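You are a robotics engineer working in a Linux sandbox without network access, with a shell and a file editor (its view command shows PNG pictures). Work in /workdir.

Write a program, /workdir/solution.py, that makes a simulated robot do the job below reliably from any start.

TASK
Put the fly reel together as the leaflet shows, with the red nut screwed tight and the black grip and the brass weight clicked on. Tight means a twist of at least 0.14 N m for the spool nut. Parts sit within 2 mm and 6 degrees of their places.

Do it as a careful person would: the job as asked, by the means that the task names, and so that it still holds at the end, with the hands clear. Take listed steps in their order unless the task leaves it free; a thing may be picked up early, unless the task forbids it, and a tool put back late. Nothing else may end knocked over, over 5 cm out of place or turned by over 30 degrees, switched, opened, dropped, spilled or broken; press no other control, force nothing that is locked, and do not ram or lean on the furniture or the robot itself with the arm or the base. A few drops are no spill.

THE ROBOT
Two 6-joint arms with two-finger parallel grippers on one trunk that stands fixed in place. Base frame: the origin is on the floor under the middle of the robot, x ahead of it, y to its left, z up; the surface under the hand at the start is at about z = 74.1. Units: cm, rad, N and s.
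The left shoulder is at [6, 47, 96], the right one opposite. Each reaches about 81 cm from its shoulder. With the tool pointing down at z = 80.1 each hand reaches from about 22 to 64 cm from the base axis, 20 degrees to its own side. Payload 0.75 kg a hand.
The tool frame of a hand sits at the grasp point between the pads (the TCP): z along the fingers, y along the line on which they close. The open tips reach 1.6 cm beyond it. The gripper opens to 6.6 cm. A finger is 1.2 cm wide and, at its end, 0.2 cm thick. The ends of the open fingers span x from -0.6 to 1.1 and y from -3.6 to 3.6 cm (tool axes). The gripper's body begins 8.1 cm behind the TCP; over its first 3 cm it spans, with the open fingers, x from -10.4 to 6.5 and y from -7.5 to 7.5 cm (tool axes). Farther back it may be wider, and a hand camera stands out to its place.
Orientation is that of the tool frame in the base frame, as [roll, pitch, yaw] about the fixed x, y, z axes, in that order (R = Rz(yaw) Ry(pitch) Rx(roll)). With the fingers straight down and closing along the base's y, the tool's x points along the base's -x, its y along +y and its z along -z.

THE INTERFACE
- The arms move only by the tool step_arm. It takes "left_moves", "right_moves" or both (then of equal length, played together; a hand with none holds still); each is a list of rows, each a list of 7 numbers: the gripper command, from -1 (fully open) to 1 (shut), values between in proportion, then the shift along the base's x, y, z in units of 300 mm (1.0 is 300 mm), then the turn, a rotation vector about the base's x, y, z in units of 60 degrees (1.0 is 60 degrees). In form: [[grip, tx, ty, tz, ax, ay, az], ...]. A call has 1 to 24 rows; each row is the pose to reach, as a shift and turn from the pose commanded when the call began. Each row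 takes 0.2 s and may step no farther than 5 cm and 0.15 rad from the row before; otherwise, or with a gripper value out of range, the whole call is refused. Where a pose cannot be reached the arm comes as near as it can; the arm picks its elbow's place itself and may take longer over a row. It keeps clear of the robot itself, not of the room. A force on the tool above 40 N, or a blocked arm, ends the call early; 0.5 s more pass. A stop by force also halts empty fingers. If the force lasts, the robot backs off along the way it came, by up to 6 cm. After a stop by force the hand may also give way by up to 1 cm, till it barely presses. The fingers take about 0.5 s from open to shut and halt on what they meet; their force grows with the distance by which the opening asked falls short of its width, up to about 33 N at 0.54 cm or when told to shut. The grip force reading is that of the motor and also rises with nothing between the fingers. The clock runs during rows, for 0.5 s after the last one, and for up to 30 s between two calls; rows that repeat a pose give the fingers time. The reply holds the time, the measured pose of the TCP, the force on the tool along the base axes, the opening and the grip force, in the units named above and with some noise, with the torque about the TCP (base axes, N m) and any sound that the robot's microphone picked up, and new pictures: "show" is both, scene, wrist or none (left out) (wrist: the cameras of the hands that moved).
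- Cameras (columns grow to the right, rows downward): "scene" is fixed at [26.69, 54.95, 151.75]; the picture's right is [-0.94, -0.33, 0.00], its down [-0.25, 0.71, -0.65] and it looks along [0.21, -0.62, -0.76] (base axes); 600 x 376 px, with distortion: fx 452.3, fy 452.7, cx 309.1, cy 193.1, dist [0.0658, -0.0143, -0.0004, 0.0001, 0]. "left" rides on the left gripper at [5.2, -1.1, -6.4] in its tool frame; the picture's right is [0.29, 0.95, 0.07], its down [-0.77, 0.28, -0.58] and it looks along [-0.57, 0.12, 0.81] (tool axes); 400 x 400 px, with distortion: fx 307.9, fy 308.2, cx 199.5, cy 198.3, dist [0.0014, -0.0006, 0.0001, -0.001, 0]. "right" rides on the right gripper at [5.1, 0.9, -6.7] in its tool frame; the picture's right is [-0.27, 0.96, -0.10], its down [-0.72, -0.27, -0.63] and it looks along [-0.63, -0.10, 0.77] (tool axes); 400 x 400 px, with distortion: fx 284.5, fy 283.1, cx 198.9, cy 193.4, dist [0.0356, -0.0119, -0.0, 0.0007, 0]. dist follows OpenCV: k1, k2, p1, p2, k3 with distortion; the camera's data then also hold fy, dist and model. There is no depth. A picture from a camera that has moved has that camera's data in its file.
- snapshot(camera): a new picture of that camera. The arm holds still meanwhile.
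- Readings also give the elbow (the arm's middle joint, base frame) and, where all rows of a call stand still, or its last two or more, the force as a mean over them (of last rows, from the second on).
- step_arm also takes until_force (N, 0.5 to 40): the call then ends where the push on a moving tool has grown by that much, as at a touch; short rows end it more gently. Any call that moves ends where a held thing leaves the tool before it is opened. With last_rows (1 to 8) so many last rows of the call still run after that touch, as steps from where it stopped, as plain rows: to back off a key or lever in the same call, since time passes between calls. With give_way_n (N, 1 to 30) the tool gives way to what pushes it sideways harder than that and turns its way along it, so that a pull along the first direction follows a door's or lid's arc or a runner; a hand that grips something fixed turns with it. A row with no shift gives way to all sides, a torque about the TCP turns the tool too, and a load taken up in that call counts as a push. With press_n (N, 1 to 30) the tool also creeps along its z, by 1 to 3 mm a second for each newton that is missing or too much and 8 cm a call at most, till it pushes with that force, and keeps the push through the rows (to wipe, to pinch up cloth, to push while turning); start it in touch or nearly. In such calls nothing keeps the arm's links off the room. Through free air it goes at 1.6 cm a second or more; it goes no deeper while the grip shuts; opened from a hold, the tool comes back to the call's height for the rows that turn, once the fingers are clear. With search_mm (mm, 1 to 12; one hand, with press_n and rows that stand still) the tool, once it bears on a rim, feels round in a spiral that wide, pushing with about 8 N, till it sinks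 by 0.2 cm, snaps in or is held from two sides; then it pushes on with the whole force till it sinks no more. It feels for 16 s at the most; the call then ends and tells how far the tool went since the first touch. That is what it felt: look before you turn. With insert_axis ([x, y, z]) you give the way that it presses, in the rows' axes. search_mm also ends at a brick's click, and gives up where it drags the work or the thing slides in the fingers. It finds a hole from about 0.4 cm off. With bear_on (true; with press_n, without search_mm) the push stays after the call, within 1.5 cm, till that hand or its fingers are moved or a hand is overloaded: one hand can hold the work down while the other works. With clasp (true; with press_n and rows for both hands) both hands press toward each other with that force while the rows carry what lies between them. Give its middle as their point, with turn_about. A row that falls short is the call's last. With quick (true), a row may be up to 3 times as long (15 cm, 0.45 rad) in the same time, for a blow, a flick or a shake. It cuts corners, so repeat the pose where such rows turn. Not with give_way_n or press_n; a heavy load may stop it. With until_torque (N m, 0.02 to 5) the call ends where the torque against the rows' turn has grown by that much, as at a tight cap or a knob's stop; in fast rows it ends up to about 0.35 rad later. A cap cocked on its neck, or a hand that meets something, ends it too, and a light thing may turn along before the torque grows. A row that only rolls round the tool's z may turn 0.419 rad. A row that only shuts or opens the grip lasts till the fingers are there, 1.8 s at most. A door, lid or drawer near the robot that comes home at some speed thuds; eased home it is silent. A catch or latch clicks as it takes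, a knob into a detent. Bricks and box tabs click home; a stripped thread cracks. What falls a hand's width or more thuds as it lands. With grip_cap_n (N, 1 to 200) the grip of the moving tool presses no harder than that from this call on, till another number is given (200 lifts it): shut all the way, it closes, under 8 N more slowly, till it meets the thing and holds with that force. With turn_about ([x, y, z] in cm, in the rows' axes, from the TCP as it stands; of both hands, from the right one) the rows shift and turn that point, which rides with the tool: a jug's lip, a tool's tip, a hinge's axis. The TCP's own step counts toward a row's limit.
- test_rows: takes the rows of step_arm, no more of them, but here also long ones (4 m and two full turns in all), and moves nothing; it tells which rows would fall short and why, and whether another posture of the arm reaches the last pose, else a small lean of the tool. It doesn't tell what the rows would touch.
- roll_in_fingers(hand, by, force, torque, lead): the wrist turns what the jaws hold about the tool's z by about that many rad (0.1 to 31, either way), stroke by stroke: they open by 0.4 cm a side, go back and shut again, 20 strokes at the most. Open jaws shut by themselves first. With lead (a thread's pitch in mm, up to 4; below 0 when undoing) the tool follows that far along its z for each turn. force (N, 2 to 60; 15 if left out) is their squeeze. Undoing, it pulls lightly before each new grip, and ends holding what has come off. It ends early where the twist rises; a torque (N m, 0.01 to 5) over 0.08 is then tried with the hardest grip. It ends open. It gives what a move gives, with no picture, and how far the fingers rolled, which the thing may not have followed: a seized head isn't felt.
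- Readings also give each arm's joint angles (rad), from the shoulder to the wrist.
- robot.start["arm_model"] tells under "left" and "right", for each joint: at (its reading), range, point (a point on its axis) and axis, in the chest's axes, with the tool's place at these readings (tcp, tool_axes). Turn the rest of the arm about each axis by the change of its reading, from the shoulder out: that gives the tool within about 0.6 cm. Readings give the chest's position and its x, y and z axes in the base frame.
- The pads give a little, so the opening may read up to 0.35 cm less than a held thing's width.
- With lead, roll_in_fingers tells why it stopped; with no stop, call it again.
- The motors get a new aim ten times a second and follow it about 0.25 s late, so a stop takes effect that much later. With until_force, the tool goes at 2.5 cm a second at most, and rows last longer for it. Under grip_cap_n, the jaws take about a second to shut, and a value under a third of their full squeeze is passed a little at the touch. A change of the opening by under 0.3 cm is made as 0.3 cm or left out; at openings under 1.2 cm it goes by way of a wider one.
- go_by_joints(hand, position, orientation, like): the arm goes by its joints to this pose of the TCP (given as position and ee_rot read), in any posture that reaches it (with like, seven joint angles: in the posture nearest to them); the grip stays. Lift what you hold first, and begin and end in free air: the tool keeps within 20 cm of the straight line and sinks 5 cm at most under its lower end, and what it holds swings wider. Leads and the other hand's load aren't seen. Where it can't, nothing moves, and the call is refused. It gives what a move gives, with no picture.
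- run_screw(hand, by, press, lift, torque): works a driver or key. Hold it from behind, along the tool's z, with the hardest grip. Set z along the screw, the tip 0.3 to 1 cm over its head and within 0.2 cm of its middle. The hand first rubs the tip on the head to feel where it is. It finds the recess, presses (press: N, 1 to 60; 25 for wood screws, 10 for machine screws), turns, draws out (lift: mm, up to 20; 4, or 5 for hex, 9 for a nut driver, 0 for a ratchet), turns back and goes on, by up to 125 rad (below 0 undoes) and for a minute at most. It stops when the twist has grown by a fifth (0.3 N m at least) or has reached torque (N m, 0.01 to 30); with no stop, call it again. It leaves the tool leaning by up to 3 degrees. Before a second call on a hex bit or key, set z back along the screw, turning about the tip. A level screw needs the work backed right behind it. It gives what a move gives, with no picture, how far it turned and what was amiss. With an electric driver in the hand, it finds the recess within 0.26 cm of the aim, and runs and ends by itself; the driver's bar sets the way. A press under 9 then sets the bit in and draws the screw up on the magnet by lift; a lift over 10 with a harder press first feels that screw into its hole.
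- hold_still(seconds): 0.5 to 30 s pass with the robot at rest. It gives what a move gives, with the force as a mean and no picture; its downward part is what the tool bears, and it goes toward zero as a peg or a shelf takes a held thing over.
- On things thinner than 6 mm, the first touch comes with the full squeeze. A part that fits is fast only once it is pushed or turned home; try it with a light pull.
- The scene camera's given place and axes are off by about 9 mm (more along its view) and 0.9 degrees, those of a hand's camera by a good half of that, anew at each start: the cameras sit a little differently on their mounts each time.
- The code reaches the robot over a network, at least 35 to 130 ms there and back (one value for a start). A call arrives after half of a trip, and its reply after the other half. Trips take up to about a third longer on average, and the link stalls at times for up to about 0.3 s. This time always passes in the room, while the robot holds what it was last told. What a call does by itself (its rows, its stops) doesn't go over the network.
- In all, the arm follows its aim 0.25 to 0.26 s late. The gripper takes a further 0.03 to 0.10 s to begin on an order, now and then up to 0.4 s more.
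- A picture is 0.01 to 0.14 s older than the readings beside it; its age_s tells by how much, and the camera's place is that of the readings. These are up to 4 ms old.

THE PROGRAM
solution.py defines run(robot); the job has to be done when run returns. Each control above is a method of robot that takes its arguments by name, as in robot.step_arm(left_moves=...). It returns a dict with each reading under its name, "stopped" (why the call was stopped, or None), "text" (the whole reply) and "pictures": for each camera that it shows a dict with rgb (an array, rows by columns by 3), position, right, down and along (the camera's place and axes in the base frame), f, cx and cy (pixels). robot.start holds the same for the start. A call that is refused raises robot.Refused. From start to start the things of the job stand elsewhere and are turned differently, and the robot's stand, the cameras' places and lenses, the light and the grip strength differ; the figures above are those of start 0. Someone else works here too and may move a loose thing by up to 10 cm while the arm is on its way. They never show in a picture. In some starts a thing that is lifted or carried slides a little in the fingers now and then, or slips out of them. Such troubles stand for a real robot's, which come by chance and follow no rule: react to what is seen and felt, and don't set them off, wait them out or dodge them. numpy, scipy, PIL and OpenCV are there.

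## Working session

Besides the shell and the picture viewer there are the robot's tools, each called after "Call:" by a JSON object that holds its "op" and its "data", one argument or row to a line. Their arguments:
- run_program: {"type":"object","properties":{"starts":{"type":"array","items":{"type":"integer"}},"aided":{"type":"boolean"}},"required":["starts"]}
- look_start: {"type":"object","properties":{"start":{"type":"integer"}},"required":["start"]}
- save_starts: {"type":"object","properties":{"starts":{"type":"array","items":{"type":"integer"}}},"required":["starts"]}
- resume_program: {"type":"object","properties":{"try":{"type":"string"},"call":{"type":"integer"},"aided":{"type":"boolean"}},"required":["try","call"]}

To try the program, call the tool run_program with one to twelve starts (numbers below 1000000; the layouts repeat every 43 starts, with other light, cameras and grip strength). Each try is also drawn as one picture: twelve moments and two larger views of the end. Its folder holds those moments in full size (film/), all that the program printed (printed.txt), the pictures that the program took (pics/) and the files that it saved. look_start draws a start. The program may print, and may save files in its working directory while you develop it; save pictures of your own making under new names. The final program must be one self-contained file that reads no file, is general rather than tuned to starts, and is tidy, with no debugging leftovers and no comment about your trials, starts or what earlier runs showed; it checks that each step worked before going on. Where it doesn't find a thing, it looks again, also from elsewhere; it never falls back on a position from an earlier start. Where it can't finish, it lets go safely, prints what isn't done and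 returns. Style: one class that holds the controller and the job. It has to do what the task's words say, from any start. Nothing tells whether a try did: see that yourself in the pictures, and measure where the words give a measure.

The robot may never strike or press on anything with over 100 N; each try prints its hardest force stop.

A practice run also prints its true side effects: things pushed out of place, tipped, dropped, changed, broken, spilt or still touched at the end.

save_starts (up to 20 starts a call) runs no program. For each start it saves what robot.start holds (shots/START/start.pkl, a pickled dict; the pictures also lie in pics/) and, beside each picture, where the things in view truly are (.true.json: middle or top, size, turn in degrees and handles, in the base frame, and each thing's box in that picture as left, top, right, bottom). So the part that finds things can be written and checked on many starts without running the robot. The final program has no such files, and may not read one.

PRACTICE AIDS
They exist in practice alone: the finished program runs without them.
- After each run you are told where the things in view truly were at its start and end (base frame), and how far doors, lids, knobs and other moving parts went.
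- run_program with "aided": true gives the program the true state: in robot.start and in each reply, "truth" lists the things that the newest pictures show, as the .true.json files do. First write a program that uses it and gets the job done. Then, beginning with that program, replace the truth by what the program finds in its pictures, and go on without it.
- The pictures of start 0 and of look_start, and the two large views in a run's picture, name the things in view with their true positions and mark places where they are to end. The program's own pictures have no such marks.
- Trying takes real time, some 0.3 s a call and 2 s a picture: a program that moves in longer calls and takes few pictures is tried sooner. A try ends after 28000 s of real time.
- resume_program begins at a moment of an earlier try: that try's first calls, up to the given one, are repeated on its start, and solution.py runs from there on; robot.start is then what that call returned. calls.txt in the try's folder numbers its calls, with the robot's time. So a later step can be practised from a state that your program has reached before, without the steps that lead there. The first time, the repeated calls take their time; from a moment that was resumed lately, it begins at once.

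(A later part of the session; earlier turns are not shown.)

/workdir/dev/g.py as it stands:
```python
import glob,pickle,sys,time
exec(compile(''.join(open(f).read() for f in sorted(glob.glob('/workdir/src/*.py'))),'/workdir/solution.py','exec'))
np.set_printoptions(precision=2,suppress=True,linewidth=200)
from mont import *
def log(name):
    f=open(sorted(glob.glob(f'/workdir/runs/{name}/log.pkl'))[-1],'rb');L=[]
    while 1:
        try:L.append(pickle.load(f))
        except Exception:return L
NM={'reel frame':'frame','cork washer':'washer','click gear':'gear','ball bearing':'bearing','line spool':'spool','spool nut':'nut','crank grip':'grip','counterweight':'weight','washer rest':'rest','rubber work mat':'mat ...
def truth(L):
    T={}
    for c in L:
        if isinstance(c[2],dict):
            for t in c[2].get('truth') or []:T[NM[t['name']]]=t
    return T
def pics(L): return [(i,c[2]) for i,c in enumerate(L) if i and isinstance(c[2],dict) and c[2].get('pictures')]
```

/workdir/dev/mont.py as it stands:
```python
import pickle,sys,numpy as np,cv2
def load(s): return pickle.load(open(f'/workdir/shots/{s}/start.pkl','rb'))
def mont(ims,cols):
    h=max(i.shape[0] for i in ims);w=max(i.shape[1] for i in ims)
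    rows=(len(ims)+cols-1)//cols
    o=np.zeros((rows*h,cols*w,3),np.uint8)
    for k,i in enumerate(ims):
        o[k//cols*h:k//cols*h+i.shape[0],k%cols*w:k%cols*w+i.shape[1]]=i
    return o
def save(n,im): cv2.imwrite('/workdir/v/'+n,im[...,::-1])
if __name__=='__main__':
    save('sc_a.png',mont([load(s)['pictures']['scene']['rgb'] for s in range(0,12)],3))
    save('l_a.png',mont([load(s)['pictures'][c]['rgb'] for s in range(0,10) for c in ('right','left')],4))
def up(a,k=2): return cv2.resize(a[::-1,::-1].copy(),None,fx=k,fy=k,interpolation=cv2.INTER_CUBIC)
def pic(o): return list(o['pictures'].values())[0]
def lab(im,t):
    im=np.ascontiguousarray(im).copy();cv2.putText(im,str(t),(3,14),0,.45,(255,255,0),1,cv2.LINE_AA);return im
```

View /workdir/v/a.png

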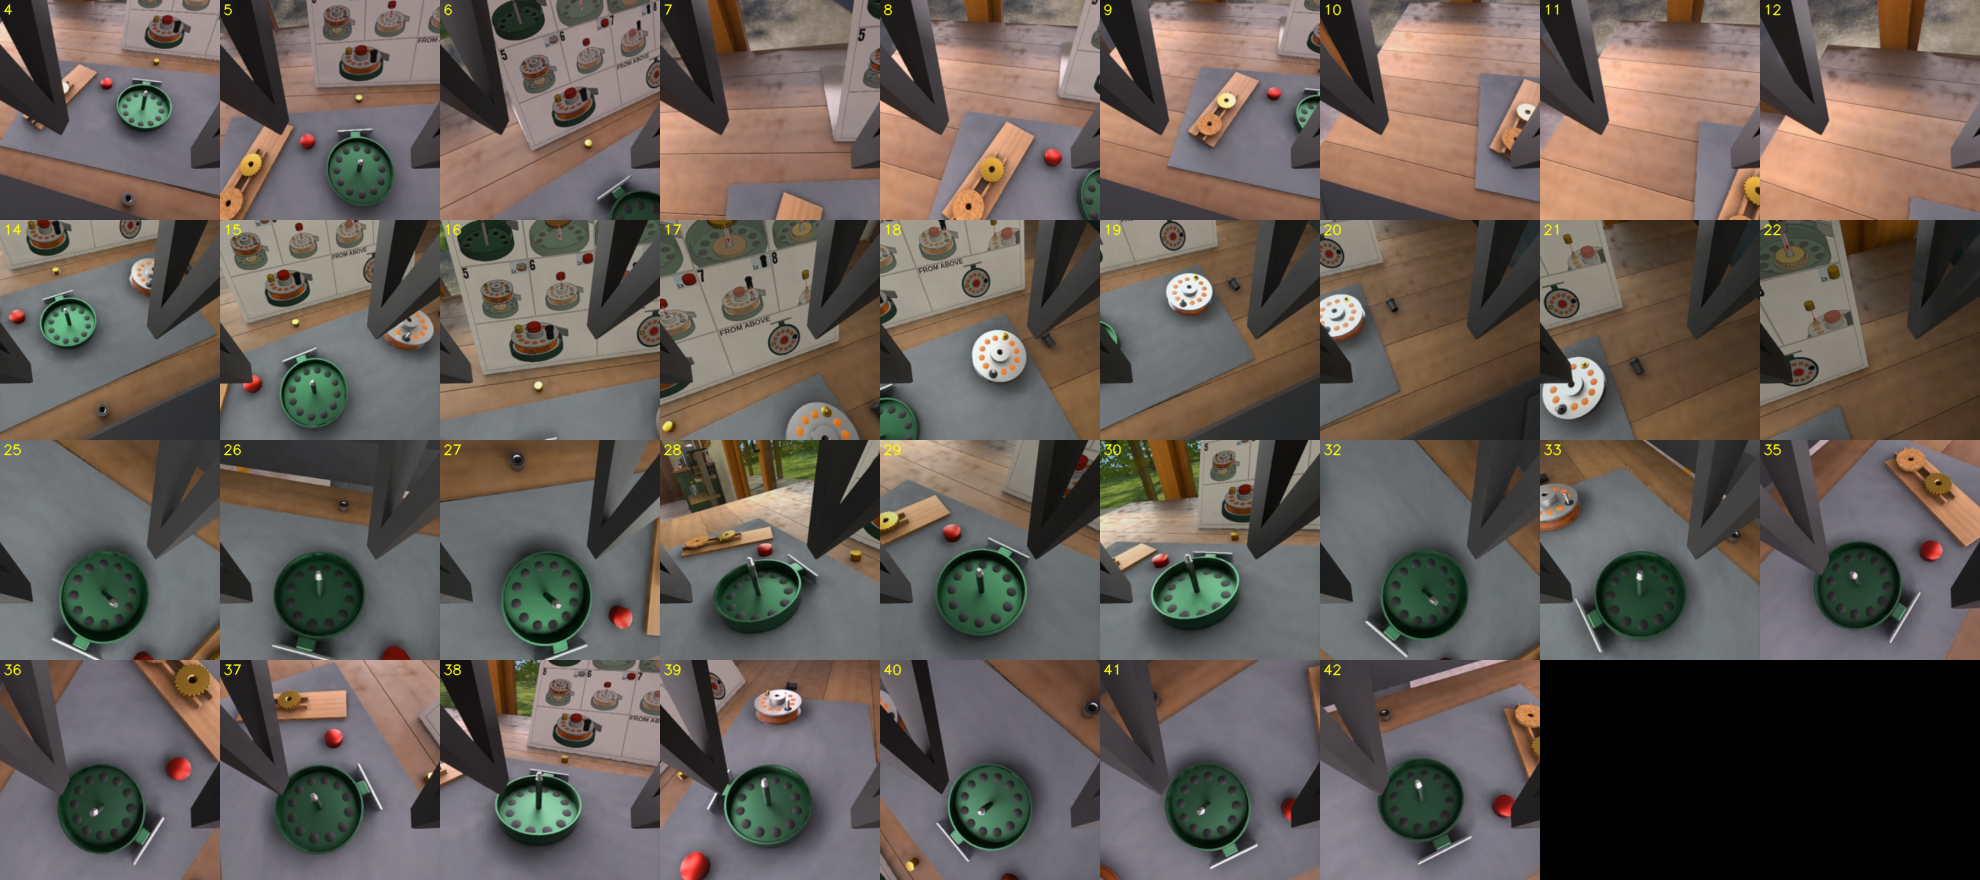

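```bash
cd /workdir && sed -i 's/;print(h,x,y,tools\[i\].*$//; /^            print(h,tools\[i\]/d' dev/e8.py && (cat src/*.py; echo "PROBE=0"; cat dev/e8.py dev/log.py) > solution.py && python3 -c "import solution"
```

```text
(no output)
```

Call:
{"op": "run_program", "data": {
  "starts": [0,5,7,10,14,17,18,23,28,30,32,36],
  "aided": true
}}

```text
start 0: the program ran to its end; ended at 102 s after 40 calls; force stops 0; side effects: none; picture: runs/019_start0/film.png
truly, at the start (base frame, cm): reel frame middle [44.9, 1.4, 77.3], turned -84.0 degrees; cork washer middle [35.3, 19.2, 76.1], turned 86.0 degrees; click gear middle [42.1, 19.8, 76.2], turned -71.0 degrees; ball bearing middle [44.4, 25.9, 75.0], turned -127.0 degrees; line spool middle [53.2, -19.7, 76.5], turned 49.0 degrees; spool nut middle [56.0, -7.2, 75.1], turned 98.0 degrees; crank grip middle [39.0, -25.0, 75.3], turned -121.0 degrees; counterweight middle [34.7, -24.5, 75.0], turned 35.0 degrees; washer rest middle [41.7, 20.2, 75.2], turned 96.0 degrees; rubber work mat middle [43.6, 1.3, 74.3], turned -84.0 degrees
truly, at the end (base frame, cm): reel frame middle [44.9, 1.4, 77.3], turned -84.0 degrees; cork washer middle [35.3, 19.2, 76.1], turned 86.0 degrees; click gear middle [42.1, 19.8, 76.2], turned -71.0 degrees; ball bearing middle [44.4, 25.9, 75.0], turned -127.0 degrees; line spool middle [53.2, -19.7, 76.5], turned 49.0 degrees; spool nut middle [56.0, -7.2, 75.1], turned 98.0 degrees; counterweight middle [34.7, -24.5, 75.0], turned 35.0 degrees; rubber work mat middle [43.6, 1.3, 74.3], turned -84.0 degrees; washer rest middle [41.7, 20.2, 75.2], turned 96.0 degrees; fly reel leaflet middle [71.4, 11.0, 87.4], turned -90.0 degrees
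cpu 1 calls 40

start 5: the program ran to its end; ended at 112 s after 42 calls; force stops 0; side effects: none; picture: runs/019_start5/film.png
truly, at the start (base frame, cm): reel frame middle [36.2, -8.0, 77.5], turned -88.0 degrees; cork washer middle [27.6, 7.9, 76.3], turned -78.0 degrees; click gear middle [34.1, 8.7, 76.4], turned -85.0 degrees; ball bearing middle [30.2, 14.2, 75.2], turned -7.0 degrees; line spool middle [41.4, -24.6, 76.7], turned 32.0 degrees; spool nut middle [26.6, -8.1, 75.3], turned -52.0 degrees; crank grip middle [40.9, -33.7, 75.4], turned 83.0 degrees; counterweight middle [29.0, -34.0, 75.2], turned -147.0 degrees; washer rest middle [34.1, 8.7, 75.4], turned 95.0 degrees; rubber work mat middle [35.0, -8.1, 74.5], turned -88.0 degrees; fly reel leaflet middle [60.5, -7.9, 87.6], turned -91.0 degrees
truly, at the end (base frame, cm): reel frame middle [35.3, -14.5, 77.5], turned -96.0 degrees; cork washer middle [27.6, 7.9, 76.3], turned -78.0 degrees; click gear middle [34.1, 8.7, 76.4], turned -85.0 degrees; ball bearing middle [30.2, 14.2, 75.2], turned -7.0 degrees; line spool middle [41.4, -24.6, 76.7], turned 32.0 degrees; spool nut middle [26.6, -8.1, 75.3], turned -52.0 degrees; crank grip middle [41.0, -33.7, 75.4], turned 17.0 degrees; counterweight middle [29.0, -34.0, 75.2], turned -147.0 degrees; rubber work mat middle [35.0, -8.1, 74.5], turned -88.0 degrees; washer rest middle [34.1, 8.7, 75.4], turned 95.0 degrees; fly reel leaflet middle [60.5, -7.9, 87.6], turned -91.0 degrees
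cpu 1 calls 42

start 7: the program ran to its end; ended at 101 s after 40 calls; force stops 0; side effects: none; picture: runs/019_start7/film.png
truly, at the start (base frame, cm): reel frame middle [44.2, -3.3, 76.3], turned -78.0 degrees; cork washer middle [33.0, 11.9, 75.1], turned -88.0 degrees; click gear middle [39.2, 12.6, 75.2], turned -73.0 degrees; ball bearing middle [35.3, 5.3, 74.0], turned -155.0 degrees; line spool middle [53.0, -24.8, 75.5], turned 93.0 degrees; spool nut middle [62.7, -12.2, 73.8], turned 176.0 degrees; crank grip middle [30.3, 3.3, 74.3], turned -7.0 degrees; counterweight middle [29.9, -19.4, 73.7], turned -177.0 degrees; washer rest middle [39.5, 12.1, 74.2], turned 92.0 degrees; rubber work mat middle [43.0, -3.6, 73.3], turned -78.0 degrees
truly, at the end (base frame, cm): reel frame middle [48.9, -5.3, 76.3], turned -79.0 degrees; cork washer middle [33.0, 11.9, 75.1], turned -88.0 degrees; click gear middle [39.2, 12.6, 75.2], turned -73.0 degrees; ball bearing middle [35.3, 5.3, 74.0], turned -155.0 degrees; line spool middle [53.0, -24.8, 75.5], turned 93.0 degrees; crank grip middle [30.3, 3.1, 74.2], turned -74.0 degrees; counterweight middle [29.9, -19.4, 73.7], turned -177.0 degrees; rubber work mat middle [43.0, -3.6, 73.3], turned -78.0 degrees; washer rest middle [39.5, 12.1, 74.2], turned 92.0 degrees; fly reel leaflet middle [76.2, -15.2, 86.4], turned -85.0 degrees
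cpu 1 calls 40

start 10: the program ran to its end; ended at 103 s after 41 calls; force stops 0; side effects: none; picture: runs/019_start10/film.png
truly, at the start (base frame, cm): reel frame middle [31.4, -23.8, 77.5], turned -93.0 degrees; cork washer middle [30.1, 20.6, 76.3], turned -79.0 degrees; click gear middle [36.6, 20.4, 76.3], turned 83.0 degrees; ball bearing middle [41.3, 28.8, 75.2], turned 40.0 degrees; line spool middle [40.5, -12.3, 76.7], turned -90.0 degrees; spool nut middle [36.8, 14.4, 75.3], turned -137.0 degrees; crank grip middle [26.8, 3.1, 75.4], turned -79.0 degrees; counterweight middle [45.5, -0.4, 75.2], turned 5.0 degrees; rubber work mat middle [34.9, 2.6, 74.4], turned -90.0 degrees; washer rest middle [36.4, 20.3, 75.3], turned 90.0 degrees; fly reel leaflet middle [66.5, -13.2, 87.5], turned -110.0 degrees
truly, at the end (base frame, cm): reel frame middle [31.4, -23.8, 77.5], turned -93.0 degrees; cork washer middle [30.1, 20.6, 76.3], turned -79.0 degrees; click gear middle [36.6, 20.4, 76.3], turned 83.0 degrees; line spool middle [40.5, -12.3, 76.7], turned -90.0 degrees; spool nut middle [36.8, 14.4, 75.3], turned -137.0 degrees; crank grip middle [26.8, 3.1, 75.4], turned -79.0 degrees; rubber work mat middle [34.9, 2.6, 74.4], turned -90.0 degrees; fly reel leaflet middle [66.5, -13.2, 87.5], turned -110.0 degrees; washer rest middle [36.4, 20.3, 75.3], turned 90.0 degrees
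cpu 1 calls 41

start 14: the program ran to its end; ended at 106 s after 41 calls; force stops 0; side effects: none; picture: runs/019_start14/film.png
truly, at the start (base frame, cm): reel frame middle [46.0, 11.5, 77.8], turned -97.0 degrees; cork washer middle [40.3, 27.8, 76.5], turned -106.0 degrees; click gear middle [46.8, 28.9, 76.6], turned -84.0 degrees; ball bearing middle [63.9, 8.5, 75.1], turned 175.0 degrees; line spool middle [45.8, -7.1, 76.9], turned -166.0 degrees; spool nut middle [43.0, -23.2, 75.2], turned -41.0 degrees; crank grip middle [31.1, -10.0, 75.7], turned 89.0 degrees; counterweight middle [34.5, -7.2, 75.4], turned 35.0 degrees; rubber work mat middle [44.8, 11.6, 74.7], turned -97.0 degrees; washer rest middle [47.1, 28.7, 75.6], turned 97.0 degrees
truly, at the end (base frame, cm): reel frame middle [46.0, 11.5, 77.8], turned -97.0 degrees; cork washer middle [40.3, 27.8, 76.5], turned -106.0 degrees; click gear middle [46.8, 28.9, 76.6], turned -84.0 degrees; ball bearing middle [63.9, 8.5, 75.1], turned 175.0 degrees; line spool middle [45.8, -7.1, 76.9], turned -166.0 degrees; spool nut middle [43.0, -23.2, 75.2], turned -41.0 degrees; rubber work mat middle [44.8, 11.6, 74.7], turned -97.0 degrees; washer rest middle [47.1, 28.7, 75.6], turned 97.0 degrees; camp lantern middle [55.4, -71.4, 98.0], turned -43.0 degrees; fly reel leaflet middle [80.4, 17.2, 87.8], turned -80.0 degrees
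cpu 1 calls 41

start 17: the program ran to its end; ended at 109 s after 42 calls; force stops 0; side effects: none; picture: runs/019_start17/film.png
truly, at the start (base frame, cm): reel frame middle [36.4, 2.8, 76.7], turned -79.0 degrees; cork washer middle [38.9, 23.0, 75.4], turned 87.0 degrees; click gear middle [33.1, 20.0, 75.5], turned 115.0 degrees; ball bearing middle [45.1, 6.3, 74.3], turned 140.0 degrees; line spool middle [43.4, -11.2, 75.8], turned -79.0 degrees; spool nut middle [48.0, 2.2, 74.4], turned 113.0 degrees; crank grip middle [20.8, 1.0, 74.3], turned -110.0 degrees; counterweight middle [48.2, -16.2, 74.3], turned -99.0 degrees; washer rest middle [33.1, 20.0, 74.5], turned -65.0 degrees; rubber work mat middle [35.2, 2.6, 73.6], turned -79.0 degrees; fly reel leaflet middle [65.2, -2.4, 86.7], turned -84.0 degrees
truly, at the end (base frame, cm): reel frame middle [36.4, 2.8, 76.7], turned -79.0 degrees; ball bearing middle [45.1, 6.3, 74.3], turned 140.0 degrees; line spool middle [43.4, -11.2, 75.8], turned -79.0 degrees; crank grip middle [20.8, 1.0, 74.3], turned -110.0 degrees; rubber work mat middle [35.2, 2.6, 73.6], turned -79.0 degrees; washer rest middle [33.1, 20.0, 74.5], turned -65.0 degrees; fly reel leaflet middle [65.2, -2.4, 86.7], turned -84.0 degrees; camp lantern middle [55.4, -78.7, 96.9], turned -93.0 degrees
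cpu 1 calls 42

start 18: the program ran to its end; ended at 100 s after 40 calls; force stops 0; side effects: none; picture: runs/019_start18/film.png
truly, at the start (base frame, cm): reel frame middle [42.9, -13.1, 76.6], turned -92.0 degrees; cork washer middle [36.3, 4.8, 75.4], turned -102.0 degrees; click gear middle [42.4, 3.7, 75.4], turned -91.0 degrees; ball bearing middle [49.6, 11.4, 74.3], turned -83.0 degrees; line spool middle [46.8, -36.6, 75.8], turned -15.0 degrees; spool nut middle [29.9, -26.6, 74.4], turned -20.0 degrees; crank grip middle [36.5, -20.7, 74.5], turned 158.0 degrees; counterweight middle [29.9, -11.5, 74.3], turned -166.0 degrees; washer rest middle [42.4, 3.7, 74.4], turned 82.0 degrees; rubber work mat middle [41.7, -13.1, 73.5], turned -92.0 degrees
truly, at the end (base frame, cm): reel frame middle [42.9, -13.1, 76.6], turned -92.0 degrees; cork washer middle [36.3, 4.8, 75.4], turned -102.0 degrees; click gear middle [42.4, 3.7, 75.4], turned -91.0 degrees; ball bearing middle [49.6, 11.4, 74.3], turned -83.0 degrees; line spool middle [46.8, -36.6, 75.8], turned -15.0 degrees; spool nut middle [29.9, -26.6, 74.4], turned -20.0 degrees; crank grip middle [36.5, -20.7, 74.5], turned 158.0 degrees; counterweight middle [29.9, -11.5, 74.3], turned -166.0 degrees; rubber work mat middle [41.7, -13.1, 73.5], turned -92.0 degrees; washer rest middle [42.4, 3.7, 74.4], turned 82.0 degrees; fly reel leaflet middle [74.2, -23.7, 86.7], turned -111.0 degrees
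cpu 1 calls 40

start 23: the program ran to its end; ended at 101 s after 41 calls; force stops 0; side effects: none; picture: runs/019_start23/film.png
truly, at the start (base frame, cm): reel frame middle [40.1, -12.9, 78.2], turned -100.0 degrees; cork washer middle [48.0, 2.1, 76.9], turned 81.0 degrees; click gear middle [42.0, 4.1, 77.0], turned -128.0 degrees; ball bearing middle [45.5, 11.3, 75.8], turned 166.0 degrees; line spool middle [38.0, -39.8, 77.3], turned -24.0 degrees; spool nut middle [27.7, -16.0, 75.9], turned 160.0 degrees; crank grip middle [25.7, -25.2, 76.1], turned 96.0 degrees; counterweight middle [26.4, -36.4, 75.8], turned -8.0 degrees; washer rest middle [42.0, 4.6, 76.0], turned -112.0 degrees; rubber work mat middle [38.9, -12.6, 75.1], turned -100.0 degrees; fly reel leaflet middle [65.3, -26.3, 88.2], turned -92.0 degrees
truly, at the end (base frame, cm): reel frame middle [40.1, -12.9, 78.2], turned -100.0 degrees; cork washer middle [48.0, 2.1, 76.9], turned 81.0 degrees; click gear middle [42.0, 4.1, 77.0], turned -128.0 degrees; ball bearing middle [45.5, 11.3, 75.8], turned 166.0 degrees; line spool middle [38.0, -39.8, 77.3], turned -24.0 degrees; spool nut middle [27.7, -16.0, 75.9], turned 160.0 degrees; crank grip middle [25.7, -25.2, 76.1], turned 96.0 degrees; counterweight middle [26.4, -36.4, 75.8], turned -8.0 degrees; rubber work mat middle [38.9, -12.6, 75.1], turned -100.0 degrees; washer rest middle [42.0, 4.6, 76.0], turned -112.0 degrees; fly reel leaflet middle [65.3, -26.3, 88.2], turned -92.0 degrees
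cpu 1 calls 41

start 28: the program ran to its end; ended at 104 s after 42 calls; force stops 0; side effects: none; picture: runs/019_start28/film.png
truly, at the start (base frame, cm): reel frame middle [40.5, 6.9, 77.2], turned -85.0 degrees; cork washer middle [31.3, 25.8, 76.0], turned 105.0 degrees; click gear middle [37.9, 25.8, 76.0], turned 101.0 degrees; ball bearing middle [44.7, 26.6, 75.5], turned -141.0 degrees; line spool middle [47.4, -8.2, 76.4], turned -82.0 degrees; spool nut middle [53.9, -9.9, 75.0], turned 83.0 degrees; crank grip middle [31.3, -6.8, 75.1], turned -14.0 degrees; counterweight middle [37.6, -6.9, 74.9], turned -43.0 degrees; washer rest middle [38.0, 25.5, 75.0], turned 87.0 degrees; rubber work mat middle [39.3, 6.8, 74.1], turned -85.0 degrees; fly reel leaflet middle [65.1, 26.4, 87.3], turned -92.0 degrees
truly, at the end (base frame, cm): reel frame middle [40.5, 6.9, 77.2], turned -85.0 degrees; cork washer middle [31.3, 25.8, 76.0], turned 105.0 degrees; click gear middle [37.9, 25.8, 76.0], turned 101.0 degrees; ball bearing middle [44.7, 26.6, 75.5], turned -141.0 degrees; line spool middle [47.4, -8.2, 76.4], turned -82.0 degrees; spool nut middle [53.9, -9.9, 75.0], turned 83.0 degrees; crank grip middle [31.3, -6.8, 75.1], turned -14.0 degrees; counterweight middle [37.6, -6.9, 74.9], turned -43.0 degrees; rubber work mat middle [39.3, 6.8, 74.1], turned -85.0 degrees; washer rest middle [38.0, 25.5, 75.0], turned 87.0 degrees; fly reel leaflet middle [65.1, 26.4, 87.3], turned -92.0 degrees; camp lantern middle [62.7, -72.1, 97.4], turned -114.0 degrees
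cpu 1 calls 42

start 30: the program ran to its end; ended at 101 s after 40 calls; force stops 0; side effects: none; picture: runs/019_start30/film.png
truly, at the start (base frame, cm): reel frame middle [37.8, -6.4, 76.3], turned -83.0 degrees; cork washer middle [27.9, 11.7, 75.1], turned -81.0 degrees; click gear middle [33.6, 14.4, 75.1], turned 95.0 degrees; ball bearing middle [21.4, 2.0, 73.7], turned 1.0 degrees; line spool middle [44.7, -23.1, 75.5], turned 43.0 degrees; spool nut middle [32.4, -31.7, 74.1], turned -55.0 degrees; crank grip middle [41.3, -30.2, 74.2], turned 131.0 degrees; counterweight middle [26.9, -9.6, 74.0], turned 28.0 degrees; washer rest middle [33.9, 14.1, 74.1], turned 112.0 degrees; rubber work mat middle [36.6, -6.6, 73.2], turned -83.0 degrees; fly reel leaflet middle [65.8, 6.6, 86.4], turned -81.0 degrees
truly, at the end (base frame, cm): reel frame middle [37.8, -6.4, 76.3], turned -83.0 degrees; cork washer middle [27.9, 11.7, 75.1], turned -81.0 degrees; click gear middle [33.6, 14.4, 75.1], turned 95.0 degrees; ball bearing middle [21.4, 2.0, 73.7], turned 1.0 degrees; line spool middle [44.7, -23.1, 75.5], turned 43.0 degrees; spool nut middle [32.4, -31.7, 74.1], turned -55.0 degrees; crank grip middle [41.3, -30.2, 74.2], turned 131.0 degrees; counterweight middle [26.9, -9.6, 74.0], turned 28.0 degrees; rubber work mat middle [36.6, -6.6, 73.2], turned -83.0 degrees; washer rest middle [33.9, 14.1, 74.1], turned 112.0 degrees; fly reel leaflet middle [65.8, 6.6, 86.4], turned -81.0 degrees
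cpu 1 calls 40

start 32: the program ran to its end; ended at 104 s after 40 calls; force stops 0; side effects: none; picture: runs/019_start32/film.png
truly, at the start (base frame, cm): reel frame middle [42.8, -10.7, 78.1], turned -83.0 degrees; cork washer middle [32.8, 8.9, 76.8], turned 79.0 degrees; click gear middle [39.3, 9.5, 76.9], turned -82.0 degrees; ball bearing middle [45.6, 4.0, 75.7], turned 152.0 degrees; line spool middle [38.4, -42.0, 77.1], turned 114.0 degrees; spool nut middle [33.0, -24.5, 75.8], turned 88.0 degrees; crank grip middle [50.4, 4.3, 76.0], turned -91.0 degrees; counterweight middle [54.2, -3.1, 75.6], turned -26.0 degrees; washer rest middle [39.1, 9.5, 75.9], turned 96.0 degrees; rubber work mat middle [41.6, -10.9, 75.0], turned -83.0 degrees; fly reel leaflet middle [72.8, -12.8, 88.1], turned -72.0 degrees
truly, at the end (base frame, cm): reel frame middle [42.8, -10.7, 78.1], turned -83.0 degrees; cork washer middle [32.8, 8.9, 76.8], turned 79.0 degrees; click gear middle [39.3, 9.5, 76.9], turned -82.0 degrees; line spool middle [38.4, -42.0, 77.1], turned 114.0 degrees; spool nut middle [33.0, -24.5, 75.8], turned 88.0 degrees; counterweight middle [54.2, -3.1, 75.6], turned -26.0 degrees; rubber work mat middle [41.6, -10.9, 75.0], turned -83.0 degrees; washer rest middle [39.1, 9.5, 75.9], turned 96.0 degrees; fly reel leaflet middle [72.8, -12.8, 88.1], turned -72.0 degrees
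cpu 1 calls 40

start 36: the program ran to its end; ended at 105 s after 41 calls; force stops 0; side effects: none; picture: runs/019_start36/film.png
truly, at the start (base frame, cm): reel frame middle [32.9, -3.4, 76.3], turned -93.0 degrees; cork washer middle [27.1, 18.8, 75.1], turned -115.0 degrees; click gear middle [33.3, 16.7, 75.1], turned 75.0 degrees; ball bearing middle [36.7, 21.9, 74.0], turned 8.0 degrees; line spool middle [31.0, -19.9, 75.5], turned -161.0 degrees; spool nut middle [19.6, -11.4, 74.1], turned 151.0 degrees; crank grip middle [43.0, -19.0, 74.2], turned 63.0 degrees; washer rest middle [33.1, 16.9, 74.1], turned 76.0 degrees; rubber work mat middle [31.7, -3.3, 73.2], turned -93.0 degrees; fly reel leaflet middle [62.4, -18.9, 86.3], turned -83.0 degrees
truly, at the end (base frame, cm): reel frame middle [25.9, 3.5, 76.3], turned -96.0 degrees; cork washer middle [27.1, 18.8, 75.1], turned -115.0 degrees; click gear middle [33.3, 16.7, 75.1], turned 75.0 degrees; ball bearing middle [36.7, 21.9, 74.0], turned 8.0 degrees; line spool middle [31.0, -19.9, 75.5], turned -161.0 degrees; spool nut middle [19.6, -11.4, 74.1], turned 151.0 degrees; crank grip middle [42.9, -19.0, 74.2], turned 129.0 degrees; rubber work mat middle [31.7, -3.3, 73.2], turned -93.0 degrees; washer rest middle [33.1, 16.9, 74.1], turned 76.0 degrees; fly reel leaflet middle [62.4, -18.9, 86.3], turned -83.0 degrees
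cpu 1 calls 41
```

```bash
cd /workdir/dev && sed -i "s/T\[NM\[t\['name'\]\]\]=t/T[NM.get(t['name'],t['name'])]=t/" g.py && python3 -c "
from g import *
for s in(5,7,36):
    L=log(f'019_start{s}');p=None
    for i,c in enumerate(L):
        for t in c[2].get('truth') or []:
            if t['name']=='reel frame':
                if p and p[1]!=t['centre']:print(s,p,i,t['centre'],[(L[k][2]['left_position'],L[k][2]['right_position'],L[k][2]['time_s']) for k in (i-1,i)])
                p=(i,t['centre'])
L=log('019_start14');print(truth(L)['camp lantern'])
save('a.png',mont([lab(pic(o)['rgb'][::-1,::-1],i) for i,o in pics(L) if i in(20,21) or any(t['name']=='camp lantern' for t in o['truth'])],4))
print([L[i][2]['right_position'] for i in(20,21)])
"
```

```text
5 (28, [36.2, -8.0, 77.5]) 29 [35.3, -14.5, 77.5] [([37.98, 43.92, 102.01], [32.38, -11.15, 88.74], 64.0), ([37.98, 43.92, 102.01], [26.19, -12.02, 85.48], 66.9)]
7 (26, [44.2, -3.3, 76.3]) 27 [48.9, -5.3, 76.3] [([38.04, 44.16, 101.98], [48.16, -8.38, 86.57], 55.2), ([38.04, 44.16, 101.98], [37.79, -0.45, 87.04], 57.8)]
36 (36, [32.9, -3.4, 76.3]) 37 [25.9, 3.5, 76.3] [([35.71, 1.18, 86.52], [37.8, -44.13, 102.14], 88.1), ([23.59, -0.9, 84.72], [37.8, -44.13, 102.15], 92.5)]
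{'name': 'camp lantern', 'centre': [55.4, -71.4, 98.0], 'size': [9.2, 9.2, 18.8], 'yaw': -43.0, 'tilt': 0, 'foot_top_z': [88.5, 107.4], 'handles': [[55.4, -71.4, 106.8]]}
[[20.79, -33.26, 96.81], [34.86, -33.18, 96.75]]
```

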